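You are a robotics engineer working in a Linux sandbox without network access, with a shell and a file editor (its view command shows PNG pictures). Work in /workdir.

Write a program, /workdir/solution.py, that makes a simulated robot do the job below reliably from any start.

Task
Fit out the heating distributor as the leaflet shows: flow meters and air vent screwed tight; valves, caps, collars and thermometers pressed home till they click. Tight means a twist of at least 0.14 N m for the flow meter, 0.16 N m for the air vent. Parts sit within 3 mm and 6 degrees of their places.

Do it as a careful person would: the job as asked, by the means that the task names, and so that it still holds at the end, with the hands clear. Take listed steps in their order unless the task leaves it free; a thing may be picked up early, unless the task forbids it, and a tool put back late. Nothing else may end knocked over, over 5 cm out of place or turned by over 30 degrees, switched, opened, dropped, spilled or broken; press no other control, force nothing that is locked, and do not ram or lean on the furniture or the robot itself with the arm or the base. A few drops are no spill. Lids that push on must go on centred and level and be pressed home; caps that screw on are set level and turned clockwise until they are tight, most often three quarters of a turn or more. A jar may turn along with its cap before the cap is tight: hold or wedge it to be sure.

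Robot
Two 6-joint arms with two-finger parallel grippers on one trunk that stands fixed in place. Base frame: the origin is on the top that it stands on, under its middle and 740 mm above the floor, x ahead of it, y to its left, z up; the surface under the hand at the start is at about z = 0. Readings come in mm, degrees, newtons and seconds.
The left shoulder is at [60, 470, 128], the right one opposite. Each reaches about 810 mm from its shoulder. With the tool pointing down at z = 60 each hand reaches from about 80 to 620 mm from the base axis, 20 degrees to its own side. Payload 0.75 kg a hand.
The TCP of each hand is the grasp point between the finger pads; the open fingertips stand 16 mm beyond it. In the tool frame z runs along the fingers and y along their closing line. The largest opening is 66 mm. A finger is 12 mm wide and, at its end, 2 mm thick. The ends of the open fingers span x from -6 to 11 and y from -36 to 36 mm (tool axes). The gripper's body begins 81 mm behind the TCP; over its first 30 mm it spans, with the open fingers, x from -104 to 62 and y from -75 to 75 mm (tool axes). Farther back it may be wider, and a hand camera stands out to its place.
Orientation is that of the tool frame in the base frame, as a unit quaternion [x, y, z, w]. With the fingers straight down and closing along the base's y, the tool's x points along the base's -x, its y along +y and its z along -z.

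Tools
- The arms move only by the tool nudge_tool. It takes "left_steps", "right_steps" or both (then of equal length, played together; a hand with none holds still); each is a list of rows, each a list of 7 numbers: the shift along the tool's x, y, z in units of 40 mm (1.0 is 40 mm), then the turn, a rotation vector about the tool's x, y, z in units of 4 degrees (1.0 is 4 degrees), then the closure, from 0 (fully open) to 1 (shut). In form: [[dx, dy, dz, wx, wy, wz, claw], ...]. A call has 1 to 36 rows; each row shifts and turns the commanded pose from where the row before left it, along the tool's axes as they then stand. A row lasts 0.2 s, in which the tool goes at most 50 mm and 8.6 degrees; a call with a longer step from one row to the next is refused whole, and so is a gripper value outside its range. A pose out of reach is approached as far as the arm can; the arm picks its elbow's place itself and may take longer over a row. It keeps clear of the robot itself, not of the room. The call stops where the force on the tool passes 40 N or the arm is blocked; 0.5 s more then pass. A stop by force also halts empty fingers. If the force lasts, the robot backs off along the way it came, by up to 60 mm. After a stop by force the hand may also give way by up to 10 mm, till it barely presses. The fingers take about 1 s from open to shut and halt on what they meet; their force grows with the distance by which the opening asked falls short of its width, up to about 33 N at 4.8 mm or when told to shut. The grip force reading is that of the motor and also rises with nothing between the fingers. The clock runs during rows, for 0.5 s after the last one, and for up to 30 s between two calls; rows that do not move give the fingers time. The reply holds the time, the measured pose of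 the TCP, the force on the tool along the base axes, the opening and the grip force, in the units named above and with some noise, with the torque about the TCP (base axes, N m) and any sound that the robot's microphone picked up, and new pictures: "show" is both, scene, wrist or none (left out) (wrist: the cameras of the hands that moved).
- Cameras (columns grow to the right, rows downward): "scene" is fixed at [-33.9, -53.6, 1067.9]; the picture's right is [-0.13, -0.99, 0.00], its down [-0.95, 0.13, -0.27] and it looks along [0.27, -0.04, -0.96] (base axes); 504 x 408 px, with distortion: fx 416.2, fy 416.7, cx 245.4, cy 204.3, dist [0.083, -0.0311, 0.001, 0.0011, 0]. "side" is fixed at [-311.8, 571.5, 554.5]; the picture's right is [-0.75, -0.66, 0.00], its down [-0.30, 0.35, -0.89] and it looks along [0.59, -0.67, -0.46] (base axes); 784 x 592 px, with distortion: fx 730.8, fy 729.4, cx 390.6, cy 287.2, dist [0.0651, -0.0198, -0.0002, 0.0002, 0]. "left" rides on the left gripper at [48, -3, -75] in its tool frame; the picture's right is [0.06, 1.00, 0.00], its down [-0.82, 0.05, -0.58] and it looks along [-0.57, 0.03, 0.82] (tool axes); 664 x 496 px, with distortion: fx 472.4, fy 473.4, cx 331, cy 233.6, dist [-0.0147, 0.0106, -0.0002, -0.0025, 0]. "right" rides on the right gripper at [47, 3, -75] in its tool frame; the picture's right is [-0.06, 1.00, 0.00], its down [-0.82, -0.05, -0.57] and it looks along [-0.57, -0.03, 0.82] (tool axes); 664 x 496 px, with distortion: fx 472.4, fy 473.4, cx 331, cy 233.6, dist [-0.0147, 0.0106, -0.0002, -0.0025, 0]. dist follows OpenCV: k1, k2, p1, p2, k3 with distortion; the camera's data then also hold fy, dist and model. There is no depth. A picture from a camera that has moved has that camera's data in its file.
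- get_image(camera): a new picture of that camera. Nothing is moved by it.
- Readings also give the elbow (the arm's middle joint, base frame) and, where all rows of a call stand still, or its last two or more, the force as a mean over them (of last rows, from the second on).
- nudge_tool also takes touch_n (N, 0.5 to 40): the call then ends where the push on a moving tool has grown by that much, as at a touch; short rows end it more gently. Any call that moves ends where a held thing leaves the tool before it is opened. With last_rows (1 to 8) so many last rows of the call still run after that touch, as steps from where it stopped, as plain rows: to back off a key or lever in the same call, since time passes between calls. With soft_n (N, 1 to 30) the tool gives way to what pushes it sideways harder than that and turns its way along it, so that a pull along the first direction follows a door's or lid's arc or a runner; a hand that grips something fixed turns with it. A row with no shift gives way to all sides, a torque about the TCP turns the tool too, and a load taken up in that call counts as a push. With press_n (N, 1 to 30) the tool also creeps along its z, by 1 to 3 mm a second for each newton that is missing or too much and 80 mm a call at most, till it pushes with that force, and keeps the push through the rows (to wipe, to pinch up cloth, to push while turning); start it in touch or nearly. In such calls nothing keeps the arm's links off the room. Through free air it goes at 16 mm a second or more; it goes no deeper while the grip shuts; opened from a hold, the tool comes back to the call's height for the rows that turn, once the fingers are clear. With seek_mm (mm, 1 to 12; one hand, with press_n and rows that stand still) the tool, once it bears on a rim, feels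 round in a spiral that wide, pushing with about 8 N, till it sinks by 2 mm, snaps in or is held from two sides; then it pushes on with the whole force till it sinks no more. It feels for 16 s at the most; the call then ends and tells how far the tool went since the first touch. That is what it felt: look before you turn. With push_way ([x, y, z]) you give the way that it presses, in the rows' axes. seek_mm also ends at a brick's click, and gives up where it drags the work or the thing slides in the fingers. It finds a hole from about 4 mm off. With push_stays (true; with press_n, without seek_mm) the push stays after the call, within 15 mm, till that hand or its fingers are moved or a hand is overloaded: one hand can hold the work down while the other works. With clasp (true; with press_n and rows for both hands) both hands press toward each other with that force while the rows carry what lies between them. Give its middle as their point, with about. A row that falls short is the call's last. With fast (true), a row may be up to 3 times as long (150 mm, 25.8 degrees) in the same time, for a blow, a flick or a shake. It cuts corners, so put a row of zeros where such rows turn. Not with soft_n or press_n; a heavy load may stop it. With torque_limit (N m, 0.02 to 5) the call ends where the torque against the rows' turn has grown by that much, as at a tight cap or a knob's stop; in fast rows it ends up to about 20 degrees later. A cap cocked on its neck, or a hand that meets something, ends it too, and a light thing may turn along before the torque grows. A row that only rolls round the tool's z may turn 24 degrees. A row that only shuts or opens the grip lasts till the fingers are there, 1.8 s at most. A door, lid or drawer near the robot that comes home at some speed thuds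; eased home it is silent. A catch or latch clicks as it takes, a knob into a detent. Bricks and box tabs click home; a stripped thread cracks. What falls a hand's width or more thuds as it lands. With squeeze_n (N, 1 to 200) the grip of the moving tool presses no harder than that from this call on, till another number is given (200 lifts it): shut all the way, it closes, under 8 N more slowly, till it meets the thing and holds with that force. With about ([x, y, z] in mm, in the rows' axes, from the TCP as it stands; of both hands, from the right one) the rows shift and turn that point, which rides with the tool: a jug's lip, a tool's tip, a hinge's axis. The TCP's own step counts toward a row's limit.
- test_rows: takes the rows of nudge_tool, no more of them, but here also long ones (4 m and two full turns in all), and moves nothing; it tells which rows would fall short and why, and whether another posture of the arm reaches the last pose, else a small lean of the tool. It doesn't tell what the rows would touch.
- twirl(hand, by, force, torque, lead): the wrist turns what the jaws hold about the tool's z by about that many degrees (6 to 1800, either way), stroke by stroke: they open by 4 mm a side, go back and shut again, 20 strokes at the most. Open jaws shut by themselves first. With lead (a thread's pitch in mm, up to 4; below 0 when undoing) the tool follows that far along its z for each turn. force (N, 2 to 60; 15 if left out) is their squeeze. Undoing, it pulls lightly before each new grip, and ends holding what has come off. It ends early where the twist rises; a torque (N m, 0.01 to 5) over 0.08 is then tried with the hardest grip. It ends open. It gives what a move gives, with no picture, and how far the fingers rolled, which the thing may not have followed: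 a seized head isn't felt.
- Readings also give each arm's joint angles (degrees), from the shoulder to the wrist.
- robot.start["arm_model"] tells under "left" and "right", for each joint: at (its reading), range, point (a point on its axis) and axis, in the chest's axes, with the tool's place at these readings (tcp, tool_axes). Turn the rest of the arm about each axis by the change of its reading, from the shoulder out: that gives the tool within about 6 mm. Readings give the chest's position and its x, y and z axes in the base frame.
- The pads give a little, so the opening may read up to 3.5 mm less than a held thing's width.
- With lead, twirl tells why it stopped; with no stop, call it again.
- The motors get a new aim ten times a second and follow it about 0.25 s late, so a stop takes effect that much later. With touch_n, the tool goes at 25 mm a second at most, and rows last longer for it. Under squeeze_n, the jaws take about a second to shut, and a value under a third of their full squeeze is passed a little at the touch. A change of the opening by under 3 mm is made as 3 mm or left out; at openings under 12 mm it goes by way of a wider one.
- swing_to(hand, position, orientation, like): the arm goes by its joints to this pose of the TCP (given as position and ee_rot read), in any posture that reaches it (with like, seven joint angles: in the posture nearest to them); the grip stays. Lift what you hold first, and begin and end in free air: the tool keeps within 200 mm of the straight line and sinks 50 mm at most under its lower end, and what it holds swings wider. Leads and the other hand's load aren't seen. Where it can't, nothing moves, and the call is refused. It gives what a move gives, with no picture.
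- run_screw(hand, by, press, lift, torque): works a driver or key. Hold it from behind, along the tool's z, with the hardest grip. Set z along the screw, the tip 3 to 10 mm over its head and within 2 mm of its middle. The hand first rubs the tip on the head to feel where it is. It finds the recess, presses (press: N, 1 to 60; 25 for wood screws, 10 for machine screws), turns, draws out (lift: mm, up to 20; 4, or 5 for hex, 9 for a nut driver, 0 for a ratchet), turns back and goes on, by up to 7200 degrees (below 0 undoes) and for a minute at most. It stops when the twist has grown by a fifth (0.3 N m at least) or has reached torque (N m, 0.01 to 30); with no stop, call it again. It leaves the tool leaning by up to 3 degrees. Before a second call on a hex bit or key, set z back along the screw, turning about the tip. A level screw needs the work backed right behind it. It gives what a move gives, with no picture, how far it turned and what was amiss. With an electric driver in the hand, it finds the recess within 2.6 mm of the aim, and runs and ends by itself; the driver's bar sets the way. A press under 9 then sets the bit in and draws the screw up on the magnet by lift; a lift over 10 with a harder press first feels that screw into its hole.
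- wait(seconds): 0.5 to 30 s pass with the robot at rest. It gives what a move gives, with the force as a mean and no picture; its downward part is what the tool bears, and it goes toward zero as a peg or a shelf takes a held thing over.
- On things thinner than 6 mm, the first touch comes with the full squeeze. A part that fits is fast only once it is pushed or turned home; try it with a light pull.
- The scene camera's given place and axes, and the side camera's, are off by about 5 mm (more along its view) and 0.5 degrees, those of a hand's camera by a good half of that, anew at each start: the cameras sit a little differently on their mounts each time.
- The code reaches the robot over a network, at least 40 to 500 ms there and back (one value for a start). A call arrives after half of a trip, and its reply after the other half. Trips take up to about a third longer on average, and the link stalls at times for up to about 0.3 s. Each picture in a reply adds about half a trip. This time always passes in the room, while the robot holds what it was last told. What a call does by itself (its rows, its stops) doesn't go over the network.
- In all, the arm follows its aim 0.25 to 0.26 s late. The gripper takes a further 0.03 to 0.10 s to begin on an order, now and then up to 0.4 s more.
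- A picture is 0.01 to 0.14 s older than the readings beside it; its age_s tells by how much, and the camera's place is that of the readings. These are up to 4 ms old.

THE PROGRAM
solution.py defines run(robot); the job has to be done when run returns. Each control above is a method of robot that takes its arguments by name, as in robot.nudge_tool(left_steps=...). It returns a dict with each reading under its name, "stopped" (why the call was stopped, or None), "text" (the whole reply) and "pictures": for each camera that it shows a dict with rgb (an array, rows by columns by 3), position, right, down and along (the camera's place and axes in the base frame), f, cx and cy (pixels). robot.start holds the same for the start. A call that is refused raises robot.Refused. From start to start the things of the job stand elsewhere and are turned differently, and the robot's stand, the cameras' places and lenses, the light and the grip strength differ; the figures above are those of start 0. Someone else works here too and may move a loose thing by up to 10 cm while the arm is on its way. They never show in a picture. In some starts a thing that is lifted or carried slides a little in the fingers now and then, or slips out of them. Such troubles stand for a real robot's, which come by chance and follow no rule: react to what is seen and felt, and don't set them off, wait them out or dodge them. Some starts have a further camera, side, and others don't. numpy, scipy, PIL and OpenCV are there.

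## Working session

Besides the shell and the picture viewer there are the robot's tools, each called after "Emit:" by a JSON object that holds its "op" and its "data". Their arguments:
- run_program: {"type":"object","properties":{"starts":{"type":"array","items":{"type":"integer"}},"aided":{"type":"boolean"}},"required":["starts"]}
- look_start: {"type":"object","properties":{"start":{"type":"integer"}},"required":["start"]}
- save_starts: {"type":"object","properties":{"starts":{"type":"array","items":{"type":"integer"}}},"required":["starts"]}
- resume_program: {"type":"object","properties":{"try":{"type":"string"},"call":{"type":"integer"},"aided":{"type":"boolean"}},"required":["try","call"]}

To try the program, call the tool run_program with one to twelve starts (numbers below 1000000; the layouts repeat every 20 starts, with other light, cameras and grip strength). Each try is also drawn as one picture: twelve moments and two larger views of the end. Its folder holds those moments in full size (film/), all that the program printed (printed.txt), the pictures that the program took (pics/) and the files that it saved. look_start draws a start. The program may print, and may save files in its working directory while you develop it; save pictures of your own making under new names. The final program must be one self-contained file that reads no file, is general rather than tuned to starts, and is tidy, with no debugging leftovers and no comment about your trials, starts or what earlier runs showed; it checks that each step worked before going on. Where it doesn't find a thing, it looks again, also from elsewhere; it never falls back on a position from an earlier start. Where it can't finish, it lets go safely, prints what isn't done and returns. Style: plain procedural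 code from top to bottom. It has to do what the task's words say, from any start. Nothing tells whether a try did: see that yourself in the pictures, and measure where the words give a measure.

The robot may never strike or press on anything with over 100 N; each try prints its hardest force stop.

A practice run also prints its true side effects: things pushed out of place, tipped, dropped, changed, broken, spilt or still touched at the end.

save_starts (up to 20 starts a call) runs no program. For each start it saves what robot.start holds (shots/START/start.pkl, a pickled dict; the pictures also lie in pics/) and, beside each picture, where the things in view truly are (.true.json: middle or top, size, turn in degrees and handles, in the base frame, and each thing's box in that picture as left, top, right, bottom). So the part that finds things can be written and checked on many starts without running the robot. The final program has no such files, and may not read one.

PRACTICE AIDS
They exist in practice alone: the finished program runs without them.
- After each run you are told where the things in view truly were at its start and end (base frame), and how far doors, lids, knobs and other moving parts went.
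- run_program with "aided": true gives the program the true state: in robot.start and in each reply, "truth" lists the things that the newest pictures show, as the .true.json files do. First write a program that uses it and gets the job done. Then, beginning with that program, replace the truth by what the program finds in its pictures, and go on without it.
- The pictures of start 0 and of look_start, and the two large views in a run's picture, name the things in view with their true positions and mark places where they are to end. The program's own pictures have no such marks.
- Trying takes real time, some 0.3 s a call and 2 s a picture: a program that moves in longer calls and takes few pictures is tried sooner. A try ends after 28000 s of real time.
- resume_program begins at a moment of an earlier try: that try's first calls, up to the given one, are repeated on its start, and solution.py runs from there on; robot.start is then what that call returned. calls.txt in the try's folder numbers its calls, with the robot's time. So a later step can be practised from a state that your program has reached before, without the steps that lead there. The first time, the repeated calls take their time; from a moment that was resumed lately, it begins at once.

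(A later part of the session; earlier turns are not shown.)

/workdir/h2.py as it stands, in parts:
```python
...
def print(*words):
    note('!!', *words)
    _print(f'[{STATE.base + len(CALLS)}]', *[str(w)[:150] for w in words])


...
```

Emit:
{"op": "run_program", "data": {"starts": [5,8,9,10,12,13], "aided": true}}

```text
start 5: the program ran to its end; ended at 3089 s after 1516 calls; force stops 2, the hardest at 40 N; side effects: none; picture: runs/019_start5/film.png
truly, at the start (base frame, mm): heating distributor middle [320.0, 0.0, 47.0], turned -90.0 degrees; valve insert middle [330.0, 393.0, 21.0], turned -90.0 degrees; valve cap middle [260.0, 393.0, 18.0], turned -90.0 degrees; flow meter middle [330.0, -237.0, 37.0], turned -90.0 degrees; locking collar middle [272.0, -203.0, 10.0], turned -112.0 degrees; valve insert middle [363.0, 203.0, 15.0], turned 71.0 degrees; valve cap middle [242.0, 287.0, 18.0], turned -77.0 degrees; flow meter middle [373.0, -300.0, 16.0], turned 16.0 degrees; locking collar middle [266.0, -300.0, 10.0], turned -24.0 degrees; valve insert middle [364.0, 253.0, 15.0], turned 163.0 degrees; valve cap middle [279.0, 221.0, 18.0], turned -172.0 degrees; flow meter middle [330.0, -393.0, 37.0], turned -90.0 degrees; locking collar middle [260.0, -393.0, 10.0], turned -90.0 degrees; air vent middle [400.0, -393.0, 37.0], turned -90.0 degrees; red thermometer middle [400.0, -237.0, 23.0], turned -90.0 degrees; blue thermometer middle [400.0, 315.0, 23.0], turned -90.0 degrees
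truly, at the end (base frame, mm): heating distributor middle [319.0, -1.0, 47.0], turned -90.0 degrees; valve insert middle [279.0, -63.0, 89.0], turned -174.0 degrees; valve cap middle [279.0, -63.0, 99.0], turned 146.0 degrees; flow meter middle [330.0, -238.0, 37.0], turned -90.0 degrees; locking collar middle [272.0, -204.0, 10.0], turned -112.0 degrees; valve insert middle [279.0, -7.0, 89.0], turned 148.0 degrees; valve cap middle [279.0, -7.0, 99.0], turned -147.0 degrees; flow meter middle [373.0, -300.0, 16.0], turned 15.0 degrees; locking collar middle [266.0, -301.0, 10.0], turned -24.0 degrees; valve insert middle [279.0, 49.0, 89.0], turned 82.0 degrees; valve cap middle [279.0, 49.0, 99.0], turned -153.0 degrees; flow meter middle [330.0, -394.0, 37.0], turned -90.0 degrees; locking collar middle [260.0, -394.0, 10.0], turned -90.0 degrees; air vent middle [400.0, -394.0, 37.0], turned -90.0 degrees; red thermometer middle [258.0, -242.0, 16.0], turned 118.0 degrees; blue thermometer middle [278.0, 105.0, 92.0], turned -92.0 degrees
[770] Setback: the cap is not where it was
[948] Setback: the part did not go into its seat
[1153] Setback: the part did not go into its seat
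[1168] Setback: the distributor is not where it was
[1176] Setback: the distributor is not where it was
[1184] Setback: the distributor is not where it was
[1192] Setback: the distributor is not where it was
[1192] the red thermometer could not be fitted
[1328] Setback: the part did not go into its seat
[1473] Setback: the blue thermometer did not click
[1494] Setback: the blue thermometer did not click
calls 1516 sim 3088 wall 4483 cpu 505

start 8: the program ran to its end; ended at 3653 s after 2206 calls; force stops 0; side effects: none; picture: runs/019_start8/film.png
truly, at the start (base frame, mm): heating distributor middle [300.0, -2.0, 47.0], turned -84.0 degrees; valve insert middle [329.0, 405.0, 21.0], turned -91.0 degrees; valve cap middle [259.0, 406.0, 18.0], turned -91.0 degrees; flow meter middle [303.0, -214.0, 16.0], turned -83.0 degrees; locking collar middle [282.0, -245.0, 10.0], turned 90.0 degrees; valve insert middle [370.0, 233.0, 15.0], turned 92.0 degrees; valve cap middle [250.0, 300.0, 18.0], turned 10.0 degrees; flow meter middle [330.0, -264.0, 16.0], turned -63.0 degrees; locking collar middle [260.0, -315.0, 10.0], turned -90.0 degrees; valve insert middle [354.0, 258.0, 15.0], turned -35.0 degrees; valve cap middle [256.0, 250.0, 18.0], turned -91.0 degrees; flow meter middle [330.0, -393.0, 37.0], turned -90.0 degrees; locking collar middle [260.0, -393.0, 10.0], turned -90.0 degrees; air vent middle [400.0, -393.0, 37.0], turned -90.0 degrees; red thermometer middle [400.0, -237.0, 23.0], turned -90.0 degrees; blue thermometer middle [398.0, 326.0, 23.0], turned -91.0 degrees
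truly, at the end (base frame, mm): heating distributor middle [299.0, -2.0, 47.0], turned -83.0 degrees; valve cap middle [267.0, -68.0, 99.0], turned -30.0 degrees; flow meter middle [303.0, -214.0, 16.0], turned -83.0 degrees; locking collar middle [282.0, -245.0, 10.0], turned 90.0 degrees; valve cap middle [260.0, -13.0, 99.0], turned -56.0 degrees; flow meter middle [330.0, -264.0, 16.0], turned -62.0 degrees; locking collar middle [260.0, -315.0, 10.0], turned -90.0 degrees; valve cap middle [254.0, 43.0, 99.0], turned -82.0 degrees; flow meter middle [330.0, -393.0, 37.0], turned -90.0 degrees; locking collar middle [260.0, -393.0, 10.0], turned -90.0 degrees; air vent middle [400.0, -393.0, 37.0], turned -90.0 degrees; red thermometer middle [391.0, -285.0, 16.0], turned 108.0 degrees; blue thermometer middle [355.0, 358.0, 16.0], turned 79.0 degrees; plant bay light switch middle [460.0, -555.0, 344.0], turned to 18.0 degrees (shut 0.0, open 18.0); valve tray middle [326.0, 327.0, 13.0], turned -91.0 degrees; meter tray middle [330.0, -315.0, 13.0], turned -90.0 degrees
truly, parts that move: plant bay light switch turns from 0 (shut) to 18 (open) degrees: 18 at the start, 18 to 18 on the way, 18 at the end
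[191] Setback: no free way
[743] Setback: the part did not go into its seat
[1157] Setback: no free way
[1166] Setback: no free way
[1175] Setback: no free way
[1184] Setback: no free way
[1259] Setback: the distributor is not where it was
[1267] Setback: the distributor is not where it was
[1275] Setback: the distributor is not where it was
[1283] Setback: the distributor is not where it was
[1291] Setback: the distributor is not where it was
[1291] the red thermometer could not be fitted
[1485] Setback: the part did not go into its seat
[1684] Setback: the part did not go into its seat
[1859] Setback: the part did not go into its seat
[2003] Setback: the part did not go into its seat
[2202] Setback: the part did not go into its seat
[2202] the blue thermometer could not be fitted
calls 2206 sim 3653 wall 5462 cpu 670

start 9: the program ran to its end; ended at 2914 s after 1380 calls; force stops 0; side effects: none; picture: runs/019_start9/film.png
truly, at the start (base frame, mm): heating distributor middle [320.0, 0.0, 47.0], turned -90.0 degrees; valve insert middle [327.0, 395.0, 21.0], turned -92.0 degrees; valve cap middle [257.0, 397.0, 18.0], turned -92.0 degrees; flow meter middle [314.0, -197.0, 19.0], turned -120.0 degrees; locking collar middle [297.0, -258.0, 10.0], turned 47.0 degrees; valve insert middle [239.0, 306.0, 16.0], turned 1.0 degrees; valve cap middle [280.0, 350.0, 18.0], turned 174.0 degrees; flow meter middle [271.0, -343.0, 16.0], turned 52.0 degrees; locking collar middle [230.0, -291.0, 10.0], turned -149.0 degrees; valve insert middle [354.0, 236.0, 16.0], turned -57.0 degrees; valve cap middle [278.0, 256.0, 18.0], turned 43.0 degrees; flow meter middle [330.0, -393.0, 37.0], turned -90.0 degrees; locking collar middle [260.0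, -393.0, 10.0], turned -90.0 degrees; air vent middle [400.0, -393.0, 37.0], turned -90.0 degrees; red thermometer middle [400.0, -237.0, 23.0], turned -90.0 degrees; blue thermometer middle [395.0, 315.0, 23.0], turned -92.0 degrees
truly, at the end (base frame, mm): heating distributor middle [319.0, 1.0, 47.0], turned -90.0 degrees; valve insert middle [279.0, -61.0, 89.0], turned -105.0 degrees; valve cap middle [279.0, -61.0, 99.0], turned -10.0 degrees; flow meter middle [314.0, -197.0, 19.0], turned -114.0 degrees; locking collar middle [297.0, -258.0, 10.0], turned 47.0 degrees; valve insert middle [279.0, 51.0, 89.0], turned 73.0 degrees; valve cap middle [279.0, -5.0, 99.0], turned -179.0 degrees; flow meter middle [271.0, -343.0, 16.0], turned 51.0 degrees; locking collar middle [230.0, -291.0, 10.0], turned -149.0 degrees; valve insert middle [279.0, -5.0, 89.0], turned 84.0 degrees; valve cap middle [279.0, 51.0, 99.0], turned -1.0 degrees; flow meter middle [330.0, -393.0, 37.0], turned -90.0 degrees; locking collar middle [260.0, -393.0, 10.0], turned -90.0 degrees; air vent middle [400.0, -393.0, 37.0], turned -90.0 degrees; red thermometer middle [375.0, -269.0, 16.0], turned 22.0 degrees; blue thermometer middle [279.0, 107.0, 91.0], turned -91.0 degrees
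[514] Setback: the arm was stopped: stopped in row 7 (left hand): the held thing left the tool; the commanded pose is now the measured one
[901] Setback: no free way
[910] Setback: no free way
[919] Setback: no free way
[928] Setback: no free way
[1012] Setback: the distributor is not where it was
[1020] Setback: the distributor is not where it was
[1028] Setback: the distributor is not where it was
[1036] Setback: the distributor is not where it was
[1044] Setback: the distributor is not where it was
[1044] the red thermometer could not be fitted
[1232] Setback: the part did not go into its seat
calls 1380 sim 2914 wall 4356 cpu 456

start 10: the program ran to its end; ended at 2469 s after 1336 calls; force stops 0; side effects: none; picture: runs/019_start10/film.png
truly, at the start (base frame, mm): heating distributor middle [292.0, -3.0, 47.0], turned -87.0 degrees; valve insert middle [330.0, 393.0, 21.0], turned -90.0 degrees; valve cap middle [260.0, 393.0, 18.0], turned -90.0 degrees; flow meter middle [330.0, -237.0, 37.0], turned -90.0 degrees; locking collar middle [235.0, -213.0, 10.0], turned -155.0 degrees; valve insert middle [362.0, 278.0, 16.0], turned -58.0 degrees; valve cap middle [234.0, 316.0, 18.0], turned -126.0 degrees; flow meter middle [314.0, -332.0, 16.0], turned 8.0 degrees; locking collar middle [235.0, -316.0, 10.0], turned 118.0 degrees; valve insert middle [367.0, 227.0, 16.0], turned 72.0 degrees; valve cap middle [234.0, 216.0, 18.0], turned 125.0 degrees; flow meter middle [330.0, -393.0, 37.0], turned -90.0 degrees; locking collar middle [260.0, -393.0, 10.0], turned -90.0 degrees; air vent middle [400.0, -393.0, 37.0], turned -90.0 degrees; red thermometer middle [400.0, -237.0, 23.0], turned -90.0 degrees; blue thermometer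 middle [400.0, 315.0, 23.0], turned -90.0 degrees
truly, at the end (base frame, mm): heating distributor middle [292.0, -3.0, 47.0], turned -87.0 degrees; valve insert middle [256.0, -67.0, 89.0], turned -170.0 degrees; valve cap middle [256.0, -67.0, 99.0], turned -127.0 degrees; flow meter middle [331.0, -237.0, 37.0], turned -90.0 degrees; locking collar middle [236.0, -212.0, 10.0], turned -155.0 degrees; valve insert middle [252.0, -11.0, 89.0], turned -127.0 degrees; valve cap middle [249.0, 45.0, 99.0], turned 178.0 degrees; flow meter middle [315.0, -332.0, 16.0], turned 8.0 degrees; locking collar middle [235.0, -315.0, 10.0], turned 118.0 degrees; valve insert middle [249.0, 45.0, 89.0], turned 67.0 degrees; valve cap middle [252.0, -11.0, 99.0], turned 82.0 degrees; flow meter middle [330.0, -393.0, 37.0], turned -90.0 degrees; locking collar middle [260.0, -392.0, 10.0], turned -90.0 degrees; air vent middle [400.0, -393.0, 37.0], turned -90.0 degrees; red thermometer middle [257.0, -256.0, 16.0], turned 125.0 degrees; blue thermometer middle [246.0, 101.0, 91.0], turned 158.0 degrees
[959] Setback: the part did not go into its seat
[1162] Setback: the distributor is not where it was
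[1170] Setback: the distributor is not where it was
[1178] Setback: the distributor is not where it was
[1186] Setback: the distributor is not where it was
[1194] Setback: the distributor is not where it was
[1194] the red thermometer could not be fitted
calls 1336 sim 2469 wall 3659 cpu 381

start 12: the program ran to its end; ended at 4025 s after 2393 calls; force stops 4, the hardest at 40 N; side effects: none; picture: runs/019_start12/film.png
truly, at the start (base frame, mm): heating distributor middle [316.0, -55.0, 47.0], turned -91.0 degrees; valve insert middle [330.0, 343.0, 21.0], turned -90.0 degrees; valve cap middle [260.0, 343.0, 18.0], turned -90.0 degrees; flow meter middle [316.0, -266.0, 16.0], turned -57.0 degrees; locking collar middle [243.0, -279.0, 10.0], turned -157.0 degrees; valve insert middle [315.0, 162.0, 16.0], turned -102.0 degrees; valve cap middle [260.0, 265.0, 18.0], turned -90.0 degrees; flow meter middle [303.0, -323.0, 16.0], turned 172.0 degrees; locking collar middle [258.0, -381.0, 10.0], turned 82.0 degrees; valve insert middle [273.0, 206.0, 16.0], turned 66.0 degrees; valve cap middle [250.0, 154.0, 18.0], turned 22.0 degrees; flow meter middle [330.0, -443.0, 37.0], turned -90.0 degrees; locking collar middle [260.0, -443.0, 10.0], turned -90.0 degrees; air vent middle [400.0, -443.0, 37.0], turned -90.0 degrees; red thermometer middle [400.0, -287.0, 23.0], turned -90.0 degrees; blue thermometer middle [400.0, 265.0, 23.0], turned -90.0 degrees
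truly, at the end (base frame, mm): heating distributor middle [316.0, -55.0, 47.0], turned -91.0 degrees; valve insert middle [275.0, -116.0, 90.0], turned -173.0 degrees; valve cap middle [276.0, -61.0, 99.0], turned -80.0 degrees; flow meter middle [316.0, -266.0, 16.0], turned -57.0 degrees; locking collar middle [243.0, -279.0, 10.0], turned -157.0 degrees; valve insert middle [276.0, -5.0, 89.0], turned 80.0 degrees; valve cap middle [276.0, -5.0, 99.0], turned -61.0 degrees; flow meter middle [303.0, -323.0, 16.0], turned 171.0 degrees; locking collar middle [258.0, -381.0, 10.0], turned 82.0 degrees; valve insert middle [276.0, -61.0, 89.0], turned -173.0 degrees; valve cap middle [267.0, 189.0, 18.0], turned 124.0 degrees; flow meter middle [330.0, -443.0, 37.0], turned -90.0 degrees; locking collar middle [260.0, -443.0, 10.0], turned -90.0 degrees; air vent middle [400.0, -443.0, 37.0], turned -90.0 degrees; red thermometer middle [357.0, 50.0, 97.0], turned -89.0 degrees; blue thermometer middle [270.0, 250.0, 16.0], turned 53.0 degrees
[566] Setback: the part did not go into its seat
[922] Setback: the valve insert is not in its seat
[964] no valve insert is to be found
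[1101] Setback: the cap is not in its seat
[1131] Setback: the arm was stopped: stopped in row 2 (left hand): the force on the tool passed its limit at 40 N (the readings are from after the stop); the commande
[1139] Setback: the distributor is not where it was
[1163] Setback: the arm was stopped: stopped in row 2 (left hand): the force on the tool passed its limit at 40 N (the readings are from after the stop); the commande
[1204] Setback: the arm was stopped: stopped in row 2 (left hand): the force on the tool passed its limit at 40 N (the readings are from after the stop); the commande
[1204] the cap could not be fitted
[1218] Setback: the distributor is not where it was
[1226] Setback: the distributor is not where it was
[1234] Setback: the distributor is not where it was
[1242] Setback: the distributor is not where it was
[1373] Setback: the red thermometer did not click
[1373] the red thermometer could not be fitted
[1540] Setback: the part did not go into its seat
[1709] Setback: the part did not go into its seat
[1981] Setback: the part did not go into its seat
[2115] Setback: the part did not go into its seat
[2389] Setback: the part did not go into its seat
[2389] the blue thermometer could not be fitted
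calls 2393 sim 4025 wall 6192 cpu 796

start 13: the program ran to its end; ended at 3273 s after 1889 calls; force stops 0; side effects: none; picture: runs/019_start13/film.png
truly, at the start (base frame, mm): heating distributor middle [315.0, 55.0, 47.0], turned -89.0 degrees; valve insert middle [330.0, 443.0, 21.0], turned -90.0 degrees; valve cap middle [260.0, 443.0, 18.0], turned -90.0 degrees; flow meter middle [370.0, -248.0, 16.0], turned 115.0 degrees; locking collar middle [248.0, -183.0, 10.0], turned 100.0 degrees; valve insert middle [253.0, 311.0, 16.0], turned 135.0 degrees; valve cap middle [370.0, 282.0, 18.0], turned -117.0 degrees; flow meter middle [304.0, -233.0, 16.0], turned -141.0 degrees; locking collar middle [232.0, -250.0, 10.0], turned 134.0 degrees; valve insert middle [315.0, 393.0, 16.0], turned 165.0 degrees; valve cap middle [253.0, 252.0, 18.0], turned -175.0 degrees; flow meter middle [330.0, -343.0, 37.0], turned -90.0 degrees; locking collar middle [260.0, -343.0, 10.0], turned -90.0 degrees; air vent middle [400.0, -343.0, 37.0], turned -90.0 degrees; red thermometer middle [400.0, -187.0, 23.0], turned -90.0 degrees; blue thermometer middle [400.0, 365.0, 23.0], turned -90.0 degrees
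truly, at the end (base frame, mm): heating distributor middle [315.0, 55.0, 47.0], turned -89.0 degrees; valve insert middle [277.0, -8.0, 89.0], turned 170.0 degrees; valve cap middle [277.0, -8.0, 99.0], turned -38.0 degrees; flow meter middle [370.0, -248.0, 16.0], turned 115.0 degrees; locking collar middle [248.0, -183.0, 10.0], turned 100.0 degrees; valve insert middle [274.0, 104.0, 89.0], turned -179.0 degrees; valve cap middle [274.0, 104.0, 99.0], turned -160.0 degrees; flow meter middle [304.0, -232.0, 16.0], turned -141.0 degrees; locking collar middle [232.0, -250.0, 10.0], turned 134.0 degrees; valve insert middle [275.0, 48.0, 89.0], turned 166.0 degrees; valve cap middle [275.0, 48.0, 99.0], turned -146.0 degrees; flow meter middle [330.0, -343.0, 37.0], turned -90.0 degrees; locking collar middle [260.0, -343.0, 10.0], turned -90.0 degrees; air vent middle [400.0, -343.0, 37.0], turned -90.0 degrees; red thermometer middle [287.0, -263.0, 16.0], turned 93.0 degrees; blue thermometer middle [361.0, 320.0, 16.0], turned 74.0 degrees
[48] Setback: no free way
[545] Setback: the part did not go into its seat
[1108] Setback: the distributor is not where it was
[1116] Setback: the distributor is not where it was
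[1124] Setback: the distributor is not where it was
[1132] Setback: the distributor is not where it was
[1140] Setback: the distributor is not where it was
[1140] the red thermometer could not be fitted
[1279] Setback: the part did not go into its seat
[1427] Setback: the part did not go into its seat
[1570] Setback: the part did not go into its seat
[1718] Setback: the part did not go into its seat
[1885] Setback: the part did not go into its seat
[1885] the blue thermometer could not be fitted
calls 1889 sim 3273 wall 4984 cpu 656
```

```bash
cd /workdir && cat > t24.py <<'E'
import re,sys,glob
# per line_up: pecks with offsets and result
for f in sorted(glob.glob(f'runs/{sys.argv[1]}*/trace.txt')):
    print(f);row=[];name=''
    for l in open(f):
        if 'sight_held' in l or '## mark' in l:
            if row: print('  ',name,' '.join(row));row=[]
        m=re.search(r'\[(\d+).*sink (.*) (True|False) foot \[(.*), (.*), (.*)\] Fz (.*)',l)
        if m and sys.argv[2] in m[2]:
            if not row: name=m[1]
            row.append(f"{'+' if m[3]=='True' else '-'}({float(m[4]):.1f},{float(m[5]):.1f}"+(')' if m[3]=='True' else f',{float(m[6]):.0f})'))
E
python3 t24.py 019 valve | cut -c1-200
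```

```text
runs/019_start10/trace.txt
   59 -(0.2,-1.0,92) -(0.9,-0.5,92) -(0.5,1.6,91) -(0.1,1.3,91) +(-0.4,0.8)
   107 -(-0.6,-0.7,91) -(2.2,-2.0,92) -(-0.3,-0.5,90) -(-0.1,0.4,89) +(0.2,0.7)
   170 -(-0.0,-0.2,92) -(0.2,0.1,90) -(-0.8,0.7,90) -(-0.8,1.5,91)
   216 -(1.0,-0.6,93) -(-0.2,0.3,88) -(0.3,-1.7,93) -(1.0,0.6,90) -(-2.0,-0.2,91) +(0.0,0.8)
   307 +(0.0,0.8) -(-0.1,0.9,89) -(0.2,1.6,90) +(-0.3,0.1) -(-0.8,-0.0,90)
   364 -(-1.1,0.1,90) -(0.9,1.0,90) -(-1.5,1.7,91) -(0.1,-0.5,90) -(0.1,-0.5,93)
   423 -(0.4,1.2,90) -(-2.4,2.0,91) -(-0.2,1.1,90) -(-0.2,2.0,91)
   467 -(-0.1,-0.1,91) -(-0.8,0.1,90) -(1.5,-1.5,92) -(1.6,0.0,92) -(-0.9,-1.8,91) -(2.5,-1.6,92) +(-0.3,0.4)
   565 +(0.2,1.1) -(0.6,2.0,90) -(0.9,-0.1,93) -(-0.4,0.6,89) -(0.2,2.4,90)
   618 +(-0.1,1.0) -(-0.2,1.7,93) -(0.4,-0.3,90) -(-1.1,2.1,91) +(-0.2,1.0)
   675 -(-0.4,0.8,89) -(-0.9,1.1,89) -(1.2,-1.0,90) -(0.6,2.1,90)
   721 -(0.0,-0.1,89) +(-0.0,0.9)
runs/019_start12/trace.txt
   49 -(0.3,-0.7,93) -(1.9,0.1,91) +(-0.5,0.3) -(-1.9,0.9,90) -(1.1,-0.8,91)
   103 -(-0.1,0.7,92) -(1.9,-1.0,91) -(-0.2,1.0,88) -(-0.6,-0.3,92) -(-0.3,0.3,88)
   153 -(0.3,-0.8,91) -(-0.7,0.4,89) -(-1.3,-0.2,92) -(0.5,1.0,89)
   190 -(-0.3,0.1,89) -(-1.6,0.8,90) -(0.5,-1.3,93) +(-0.2,0.6)
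   251 -(-0.4,1.0,88) -(1.6,-1.5,91) -(0.3,0.2,92) -(-0.4,-0.5,92) -(-0.2,-2.7,91)
   309 +(-0.2,0.3) +(-0.4,0.7) +(-0.5,0.7) -(-2.2,-0.9,92) -(-0.2,-3.2,92)
   357 -(-0.3,0.8,89) -(-0.2,2.0,92) +(-0.3,0.3)
   392 -(0.3,-0.2,90) -(-0.1,0.1,89) -(-0.1,-1.0,90) -(0.2,-1.0,92) -(-1.7,-2.0,93) -(3.1,-0.9,91) -(-1.1,-0.5,90) -(-2.6,-4.0,91)
   473 -(0.2,-0.5,93) -(2.2,0.5,91) -(-2.3,-0.9,93) -(0.1,-3.9,91) -(-0.2,0.6,89) -(-3.0,-3.1,91) -(1.4,-0.2,91) -(-1.9,0.9,89) -(-2.0,-0.8,91)
   591 -(-0.2,-0.1,90) -(1.9,0.9,91) -(-1.4,1.5,90) -(-1.7,1.4,91) -(-1.4,-1.9,91)
   639 -(0.1,0.1,92) -(-0.5,1.1,89) -(-0.1,2.2,90) -(-1.6,1.7,92) -(0.0,0.1,92)
   697 -(-0.1,0.0,90) -(-1.2,-0.1,90) -(1.0,-3.2,92) -(0.4,-1.4,91)
   749 -(-0.3,-0.8,91) -(-0.3,0.2,89) +(-0.7,1.2)
   804 -(0.1,-1.8,91) -(1.0,-1.0,90) -(-0.2,1.5,90) -(-1.0,-1.1,90) -(0.5,1.1,90)
   863 +(-0.7,0.5) -(0.1,1.9,90) -(-0.3,-0.5,90) -(0.8,-2.1,91) -(0.1,-0.8,90)
   914 +(-0.5,0.7)
runs/019_start13/trace.txt
   74 -(-0.7,-1.4,90) -(0.8,0.1,92) -(0.7,2.3,90) -(-0.7,-1.1,90) -(1.3,-0.9,92)
   126 +(-0.4,0.0) -(-0.2,-1.1,90) -(0.1,0.6,93) -(-0.8,1.0,90) +(-0.7,0.4)
   183 +(-0.5,0.7)
   223 -(1.1,0.8,91) -(1.3,-0.8,93) -(1.1,0.9,89) -(0.9,0.7,91) -(0.6,-0.2,93)
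   279 -(0.9,-1.3,90) -(0.7,-0.6,92) -(0.2,0.7,90) -(-0.7,1.0,90) -(-1.8,0.2,91)
   329 -(0.4,0.5,91) -(-0.9,0.9,91) -(0.2,0.1,91) -(0.3,0.9,89)
   367 -(0.0,0.3,91) -(-0.1,-0.1,91) -(0.5,-1.2,92) -(1.0,-0.1,90) -(-1.2,0.3,90) -(1.1,-2.4,91) -(-0.2,0.5,89) -(-0.7,-2.6,91)
   458 -(0.2,0.8,89) -(1.4,1.6,91) -(-3.6,1.0,91) -(0.4,-2.5,91) -(0.1,1.0,91) -(-1.9,-1.1,91) -(2.7,-0.6,92) -(-0.5,0.6,89) -(-1.0,-3.2,90)
   570 -(0.8,-1.9,93) -(0.2,-0.1,89) -(-0.1,0.7,89) -(-0.4,-1.2,90) -(0.3,-1.3,90)
   624 -(-1.0,0.5,90) -(-0.0,2.1,90) -(0.4,-0.1,93) -(-0.7,-0.3,90) -(0.3,-0.8,90)
   675 -(-0.1,0.0,89) -(-0.1,0.1,91) -(0.1,-0.6,91) +(0.1,0.3)
   739 -(0.7,-0.9,91) -(0.7,-0.4,91) -(0.1,0.7,88) -(-1.8,-0.8,91) -(0.2,-0.9,93)
   785 -(0.3,-0.2,91) -(0.3,-2.0,91) -(0.2,0.7,89) -(-1.1,-0.4,92) +(-0.3,0.6)
   839 -(0.2,-0.6,90) -(-0.2,0.3,88) -(-0.5,-0.7,92) -(1.0,-0.2,92)
   877 -(0.1,-0.1,93) -(-0.9,1.4,90) -(-0.1,-1.5,90) -(-0.6,1.3,89) +(-0.5,0.5)
runs/019_start5/trace.txt
   47 -(0.8,1.0,91) -(0.8,0.8,92) -(-0.1,1.1,93) +(-0.5,1.2) -(-1.6,-1.0,92)
   103 -(-1.7,-0.2,90) -(-0.8,0.2,91) +(-0.4,0.9) -(-3.0,0.2,91) -(0.4,-2.1,91)
   158 -(-0.7,0.3,89) -(-0.7,0.8,90) -(0.1,-0.1,91) -(0.5,1.8,90)
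   207 -(-0.9,0.9,91) -(0.1,0.3,89) -(1.1,-1.2,91) -(-0.4,-0.4,90) -(-1.2,-1.1,91) -(1.4,-0.9,91) -(0.2,0.9,90) -(-1.6,-1.4,92)
   300 +(-0.8,1.1)
   342 -(0.2,0.2,90) -(0.7,0.5,93) -(-0.5,1.4,91) -(-1.2,1.7,92) -(-0.7,2.9,92)
   394 -(-0.3,0.1,89) -(1.2,-0.5,92) -(0.3,-1.2,90) -(-0.2,1.3,90) -(0.6,-1.6,91)
   447 -(-0.8,-1.0,92) -(-0.4,0.1,91) -(0.7,-3.2,93) +(0.3,0.3)
   517 -(0.5,-1.7,93) -(0.8,-0.3,91) -(-0.8,1.6,91) -(-1.0,-2.6,92) -(-1.2,0.9,89)
   567 -(1.1,-0.8,91) -(1.1,0.3,91) -(0.8,0.1,91) -(-2.4,-0.1,92) -(-0.8,-0.9,91)
   628 -(-0.1,-1.6,91) -(-1.4,0.9,90) -(2.3,-0.9,92) -(-0.7,3.0,91)
   672 +(-0.9,0.9)
runs/019_start8/trace.txt
   47 -(-0.3,0.8,90) -(1.2,-0.1,90) -(-0.5,2.5,91) -(-0.6,1.4,90) -(0.3,-1.6,91)
   100 +(-0.3,0.3) -(0.4,0.7,89) -(0.8,0.1,90) -(-0.8,0.9,90) -(0.1,-0.8,90)
   159 +(-0.3,0.6)
   211 -(0.3,-0.7,90) -(2.9,-1.4,91) -(0.0,2.3,90) -(-1.7,-2.1,91) -(-1.1,-2.1,91)
   268 -(-0.4,0.9,89) -(1.4,1.4,90) -(0.1,2.7,91) -(-1.4,1.2,90) +(-0.4,0.8)
   320 -(0.6,0.3,89) -(-0.0,-0.9,90) -(0.8,0.6,89) -(2.1,0.9,93)
   361 -(-0.1,-0.1,92) -(-0.1,0.9,89) -(0.6,-2.0,91) +(0.2,0.7)
   418 +(-0.1,0.7) -(-0.2,2.1,90) -(-0.5,1.7,90) -(-0.7,-0.7,91) -(-1.3,1.1,90)
   477 -(0.7,-1.5,91) -(0.9,-1.8,92) -(-0.3,0.5,88) -(-0.7,-0.2,92) -(0.2,-0.9,91)
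   526 -(0.1,0.5,89) -(-0.2,0.1,89) -(0.2,1.5,90) -(0.7,2.3,91)
   575 -(0.4,-0.7,91) -(-0.6,0.4,90) -(-0.3,-0.8,93) -(0.8,0.1,90) -(-0.6,0.5,89) -(0.5,1.4,90) -(-1.1,2.1,93) -(-0.8,1.5,90)
   660 -(0.2,1.0,87) -(0.0,2.4,91) -(-2.9,1.6,92) -(1.1,0.1,92) -(0.5,3.0,91) -(-2.6,0.1,91) -(1.6,2.1,91) -(-1.1,1.6,90) -(-1.2,-0.5,90)
   767 -(0.1,-0.5,91) -(1.0,0.0,90) -(0.2,0.8,88) -(-0.1,-1.2,92) -(-0.0,-1.1,92)
   816 -(-0.4,0.9,89) -(0.6,2.2,90) -(-1.0,2.1,91) -(-0.9,1.1,93) -(-0.9,0.6,90)
   869 -(-0.2,1.4,89) -(-0.5,-1.6,92) -(0.0,1.0,89) -(0.4,0.7,93)
   911 +(-0.5,1.2)
   921 -(-0.1,-0.6,92) -(1.4,0.4,90) -(-1.0,1.2,90) -(0.3,0.4,90) -(0.3,2.3,90) -(-2.6,0.1,91) -(0.2,0.5,93) +(-0.5,0.8)
runs/019_start9/trace.txt
   47 -(0.7,-0.8,93) -(0.1,0.1,90) -(-0.3,0.8,90) -(-2.3,1.0,93) -(-0.6,1.0,90)
   97 -(0.5,-0.3,92) -(0.7,-0.0,91) -(-1.0,1.2,91) +(0.1,0.1) -(1.2,-0.6,91)
   153 -(1.3,-0.3,91) -(0.6,0.2,89) -(-0.1,-2.6,92) -(1.8,1.2,93)
   195 -(0.6,-0.2,91) +(0.2,0.3)
   238 -(0.5,-0.7,92) +(0.3,0.3) -(0.1,1.6,90) -(-2.5,1.0,91) -(-0.5,0.6,90)
   300 -(0.1,1.7,90) -(-0.9,1.0,90) -(1.3,0.1,90) -(-0.6,-0.2,92) -(-1.2,-0.6,91)
   352 -(-0.1,1.0,90) -(-0.7,1.2,90) -(-0.5,-0.8,90) -(-0.1,0.5,92)
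   388 -(-0.2,0.9,90) -(-0.4,1.4,90) -(-0.5,0.2,90) -(-0.3,2.6,91) -(0.8,-0.8,90) -(1.0,-0.5,90) -(-1.3,2.1,91) -(1.4,-1.4,90)
   471 -(-0.3,1.4,90) -(0.1,1.6,93) +(0.7,0.2)
   538 +(0.1,0.7) -(-0.4,2.6,92) -(0.3,-0.7,90) -(-0.5,-0.8,92) -(0.1,-0.4,90)
   599 -(1.1,-1.1,92) +(0.7,-0.5) -(0.1,-0.3,90) -(-0.9,1.0,90) -(-0.2,0.4,89)
   654 -(-0.2,0.0,89) -(-0.8,0.8,89) -(-0.1,1.8,90) -(0.9,0.8,90)
   705 +(-0.2,1.0)
```

```bash
cd /workdir && awk '/^\[/{n=substr($1,2)+0} n>=35&&n<=85' runs/019_start8/trace.txt | sed 's/  */ /g' | cut -c1-150 | uniq | head -90; python3 t24.py 019 therm | cut -c1-220 | head -50;  python3 t24.py 019 cap | cut -c1-150 | head -40
```

```text
[36 307s] take gap 22.1 held [-5.4 0.0 15.6 -0.5 129.9]
[37 315s] refit valve insert [249.9 42.7 137.0 118.5 1.2] q 0.52 c 0.85 true valve i [252.0, 43.0, 136.0] 1
[37 315s] sight_held [-4.8 0.1 14.9 0.2 130.8]
[37 315s] refit distributor [298.3 -9.3 6.0] q 0.58 c 0.86 
[38 318s] aside (0, 0)
[38 318s] foot_of [2.5 -0.3 98.1] F [2.7, -1.9, 6.4]
[39 319s] foot_of [2.5 -0.4 93.6] F [0.4, 0.4, 4.7]
[40 320s] foot_of [1.4 0.1 91.8] F [0.6, -0.8, 4.5]
[41 321s] foot_of [-0.5 1.0 90.3] F [3.7, -2.5, 4.2]
[42 322s] foot_of [-0.8 0.1 91.0] F [-9.6, 11.4, -1.1]
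[43 323s] foot_of [0.1 -0.3 91.3] F [-9.3, 8.6, -0.5]
[44 324s] foot_of [0.3 -0.4 91.1] F [1.0, -2.3, 4.0]
[45 325s] foot_of [-0.6 0.7 89.6] F [3.9, -4.6, 3.1]
[46 326s] foot_of [-0.5 0.9 89.5] F [-6.8, 6.4, -1.7]
[47 327s] foot_of [-0.3 0.8 89.6] F [-4.2, 5.0, 0.1]
[47 327s] sink valve insert False foot [-0.33, 0.76, 89.56] Fz 0.1
[47 327s] foot_of [-0.3 0.8 89.6] F [-4.2, 5.0, 0.1]
[48 328s] aside (0.8, 0)
[48 328s] foot_of [0.6 -0.1 100.1] F [-0.6, -1.1, -9.0]
[49 330s] foot_of [0.8 -0.2 96.5] F [-9.7, 8.6, -0.8]
[50 331s] foot_of [0.8 -1.0 94.7] F [-4.7, 6.7, 2.3]
[51 332s] foot_of [0.3 0.3 92.8] F [4.2, -2.2, 5.1]
[52 333s] foot_of [0.3 0.4 92.6] F [-10.0, 8.9, -0.4]
[53 334s] foot_of [0.5 0.1 92.8] F [-10.0, 8.8, -1.2]
[54 335s] foot_of [0.7 -0.1 93.0] F [-10.0, 9.5, -1.6]
[55 336s] foot_of [0.8 -0.2 91.9] F [-8.8, 8.5, 0.1]
[56 336s] foot_of [1.0 -0.2 91.0] F [-4.8, 5.1, 1.4]
[57 338s] foot_of [1.3 -0.0 90.2] F [-5.5, 7.5, 1.7]
[58 338s] foot_of [1.2 -0.1 90.1] F [-9.4, 8.4, 2.3]
[58 338s] sink valve insert False foot [1.19, -0.09, 90.08] Fz 2.3
[58 338s] foot_of [1.2 -0.1 90.1] F [-9.4, 8.4, 2.3]
[59 340s] aside (0, 0.8)
[59 340s] foot_of [1.3 -0.3 94.7] F [4.7, -3.9, -6.7]
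[60 341s] foot_of [0.6 -0.2 94.7] F [9.6, -9.9, -3.4]
[61 342s] foot_of [-0.4 1.1 93.2] F [10.6, -10.9, -3.5]
[62 343s] foot_of [0.1 1.4 93.5] F [-2.2, 1.3, -9.0]
[63 344s] foot_of [0.2 1.2 94.0] F [-1.3, 0.7, -8.1]
[64 344s] foot_of [-0.0 -0.2 95.3] F [3.4, -2.1, -5.9]
[65 346s] foot_of [-0.2 0.3 94.6] F [11.1, -12.1, -3.5]
[66 346s] foot_of [-0.8 1.7 93.2] F [10.1, -11.5, -2.5]
[67 347s] foot_of [-0.4 2.4 92.3] F [-3.7, 3.1, 2.0]
[68 348s] foot_of [-0.6 2.5 91.1] F [-2.3, 1.8, 5.3]
[69 349s] foot_of [-0.5 2.5 91.1] F [-4.0, 4.1, 6.2]
[69 349s] sink valve insert False foot [-0.53, 2.46, 91.07] Fz 6.2
[69 349s] foot_of [-0.5 2.5 91.1] F [-4.0, 4.1, 6.2]
[70 351s] aside (-0.8, 0)
[70 351s] foot_of [-0.3 2.6 94.4] F [8.0, -10.3, -5.0]
[71 352s] foot_of [-1.8 0.1 97.9] F [0.9, 1.7, -9.3]
[72 352s] foot_of [-1.3 -0.8 99.4] F [-2.2, 0.2, -8.4]
[73 354s] foot_of [-1.0 -0.4 99.3] F [10.4, -12.4, -2.6]
[74 354s] foot_of [-0.5 -0.1 99.2] F [9.7, -10.8, -2.6]
[75 356s] foot_of [-0.6 0.1 99.1] F [8.4, -10.8, -2.2]
[76 356s] foot_of [-1.3 0.7 96.1] F [2.3, -2.3, 5.5]
[77 358s] foot_of [-0.6 0.9 94.0] F [2.3, -0.8, 4.7]
[78 358s] foot_of [-0.5 1.7 90.5] F [-4.0, 3.8, 3.1]
[79 359s] foot_of [-0.6 1.5 90.3] F [-3.7, 4.6, 5.1]
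[79 359s] sink valve insert False foot [-0.55, 1.45, 90.27] Fz 5.1
[79 359s] foot_of [-0.6 1.5 90.3] F [-3.7, 4.6, 5.1]
[80 361s] aside (0, -0.8)
[80 361s] foot_of [-0.6 1.3 94.0] F [3.6, -4.8, -8.0]
[81 362s] foot_of [0.1 -1.2 99.7] F [3.4, -3.1, -7.0]
[82 363s] foot_of [-0.5 -1.7 99.8] F [3.8, -5.3, -5.4]
[83 364s] foot_of [-0.4 -1.3 100.1] F [4.7, -6.6, -3.7]
[84 364s] foot_of [1.0 -0.7 100.2] F [10.1, -12.5, -3.0]
[85 366s] foot_of [0.5 -0.3 99.9] F [9.3, -8.9, -1.6]
runs/019_start10/trace.txt
   1218 -(1.3,1.5,95) -(-2.5,-0.1,95)
   1241 -(0.2,-0.0,96) -(-0.3,1.0,94) -(-0.5,1.0,94) -(2.6,-0.1,95)
   1286 +(-0.4,0.5)
   1301 -(-1.2,0.9,94) +(0.1,0.2)
runs/019_start12/trace.txt
   1262 -(0.8,1.4,94) -(-1.0,-0.0,94)
   1285 -(0.3,-0.2,92) -(-2.9,-1.0,94) -(-1.2,-1.9,97) -(0.4,-1.0,93)
   1332 -(0.6,-0.6,93) -(0.9,1.4,95) +(0.0,-1.4)
   1391 -(1.1,0.9,94) -(-1.0,0.3,93)
   1414 -(0.4,-0.9,95) -(-0.1,1.0,94) -(-1.5,-0.6,95) -(0.3,-0.5,94)
   1464 -(-0.3,-0.1,97) -(-0.8,0.7,93) +(0.2,0.0)
   1503 -(-1.0,0.5,94) -(1.1,0.7,97) -(-1.7,0.7,94) +(-0.0,0.1)
   1564 -(1.7,-1.3,94) -(-2.0,-0.7,97)
   1578 -(-0.0,-0.1,96) -(0.7,-0.6,93) -(-1.3,0.2,94) -(0.6,1.4,96)
   1622 -(0.7,0.8,95) -(-0.9,0.5,94) +(-0.3,-0.3)
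   1657 -(-0.1,-1.0,96) -(1.6,0.5,95) -(-1.8,0.2,95) -(1.4,-2.4,95) +(-0.7,1.1)
   1734 -(2.0,-0.0,96) -(-1.3,-0.3,93)
   1754 -(-0.1,0.8,93) -(-1.4,2.7,95) -(-1.0,-0.4,95) +(-0.4,0.3)
   1800 -(1.3,-0.2,94) -(-0.4,-0.2,95) -(0.0,-1.0,95) -(1.0,0.6,95) -(-0.3,-1.5,97) -(1.4,-0.6,94) -(-0.6,0.6,93) -(-0.9,-3.0,95)
   1884 -(-0.6,0.0,93) -(1.4,2.2,95) -(-2.2,0.9,95) -(0.5,0.2,93) -(0.9,1.9,95) -(-1.3,0.4,94) -(1.2,-0.2,94) -(-0.5,1.0,93) +(-0.5,0.4)
   2010 -(1.0,-0.2,96) -(-1.6,-0.3,94)
   2030 -(-0.1,0.2,95) -(-0.7,0.5,97) -(0.2,-1.2,94) -(0.2,0.7,93)
   2075 -(0.2,-0.3,96) +(-0.5,0.2)
   2094 -(0.7,-0.5,97) +(-0.2,0.7)
   2144 -(-0.1,0.3,92) -(-0.5,1.7,94)
   2163 -(-1.0,0.3,94) -(-0.7,0.9,94) -(0.5,-1.6,93) -(0.7,0.7,93)
   2203 -(0.5,-0.3,97) -(-0.4,1.1,94) -(0.9,-2.5,95) -(0.5,1.6,94) -(-1.9,0.3,96) -(0.1,-0.1,95) -(-1.0,2.0,94) -(-1.8,-0.0,94)
   2294 -(0.0,0.9,94) -(0.0,1.1,94) -(-2.7,0.7,95) -(-0.1,-0.2,94) -(1.0,-0.3,96) -(-1.6,-0.2,94) -(3.5,-0.5,95) -(-0.9,0.9,92) +(-1.0,0.7)
runs/019_start13/trace.txt
   1164 -(1.1,0.5,97) -(-1.1,-0.2,95)
   1179 +(-0.5,0.4)
   1193 -(0.0,0.1,95) -(0.0,-0.6,96) -(-0.3,-0.6,94) -(0.1,2.1,95) -(-0.2,-1.2,95) +(-0.5,0.5)
   1253 -(-0.2,0.1,95) -(2.3,-0.7,97) +(-0.8,0.7)
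   1305 -(1.2,-0.5,96) -(-1.4,-0.0,94)
   1324 +(-0.4,0.5)
   1338 -(-1.1,0.9,94) -(0.6,0.5,97) -(-0.2,-2.1,95) -(0.6,0.7,94) -(-1.2,0.5,95) +(-0.4,0.5)
   1405 -(-0.9,0.9,93) +(-0.5,0.7)
   1455 +(-0.1,0.6) -(-1.7,0.7,94)
   1478 -(-0.0,-0.4,97) +(-0.7,0.7)
   1503 -(-0.3,0.1,96) -(-0.1,-0.1,95) +(-0.6,0.2)
   1534 -(1.9,-0.8,95) -(0.7,0.8,94) -(-1.4,1.1,94) +(-0.1,0.3)
   1596 -(1.4,-0.8,97) -(-1.0,-0.4,94)
   1615 -(-0.5,0.6,95) -(-2.0,0.6,97) -(0.8,-1.2,95) -(0.6,0.5,94)
   1651 +(-0.3,0.3)
   1659 -(-0.0,0.0,95) -(0.5,1.3,94) -(-1.6,1.1,94) -(1.2,-2.6,95) -(-0.3,1.1,92) +(-0.3,1.1)
   1746 +(-0.4,0.5) -(-0.5,-0.7,93)
   1770 +(-0.4,0.5)
   1784 -(0.2,-0.6,95) -(-1.2,0.7,94) +(-0.2,0.2)
   1816 -(-0.1,0.6,93) -(0.5,1.6,94) -(-1.8,0.9,95) -(0.1,0.8,93) -(0.3,0.8,96) -(-2.9,-0.1,95) +(0.0,0.2)
runs/019_start10/trace.txt
   760 +(1.4,0.5) -(-1.3,0.8,108)
   784 +(-1.3,1.6)
   814 -(0.8,-0.1,106) -(-0.3,1.4,104)
   836 -(0.1,-0.5,107) -(-1.2,3.2,107) -(0.3,-2.2,104) +(1.3,0.9)
   884 +(-1.1,0.2)
   902 -(1.2,-1.6,105) -(2.4,-1.0,109) -(-0.7,-0.0,107) -(1.0,-1.1,109) -(0.9,1.5,105) +(-3.5,0.6)
   984 -(1.9,-1.0,107) -(-1.3,-0.5,107)
   1001 -(0.1,0.3,106) -(-0.8,1.8,105) +(-1.6,1.2)
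   1059 -(1.2,-0.4,107) -(-1.9,-1.2,108)
   1079 -(0.6,0.1,106) -(0.1,-0.2,108) -(0.1,-0.4,105) -(0.4,1.8,106)
   1122 +(-1.2,0.3)
   1138 +(-0.3,0.6)
runs/019_start12/trace.txt
   981 -(1.5,-0.7,106) -(-0.6,-0.5,106)
   1002 -(0.7,-1.1,108) +(-0.8,-0.5)
   1042 -(1.5,-0.6,107) -(-1.9,0.3,104)
   1061 -(0.1,-0.4,106) -(-0.8,0.2,106) -(-0.0,-1.2,108) +(1.2,0.8)
   1199 -(1.0,-2.4,112)
runs/019_start13/trace.txt
   947 +(0.6,1.6) +(-1.9,2.1)
   971 +(-0.1,0.8)
   1006 +(0.6,1.9) -(-0.7,-0.0,109)
   1028 +(-0.8,1.1)
   1059 +(0.1,0.6) -(-0.8,-0.8,107)
   1083 +(-0.9,1.2)
runs/019_start5/trace.txt
   705 -(0.9,-0.4,104) -(-0.9,-0.0,107)
   730 +(-2.8,0.4)
   745 +(-1.6,2.4)
   754 +(-0.8,0.8)
   794 -(1.3,0.3,105) -(-0.9,-0.0,108)
   814 +(-0.4,1.6)
   847 -(1.8,-1.0,109) +(-1.3,1.6)
   866 +(-0.5,1.1)
   881 +(0.7,0.7)
   896 -(-0.9,0.5,106) -(0.5,1.2,105) -(-1.1,-0.5,108) -(-0.5,-2.8,108) +(0.5,1.6)
   973 -(-0.0,0.6,104) +(-2.1,2.4)
   997 -(-0.3,1.4,106) +(-1.4,1.4)
   1026 -(-0.8,1.9,107) +(-1.2,1.3)
```

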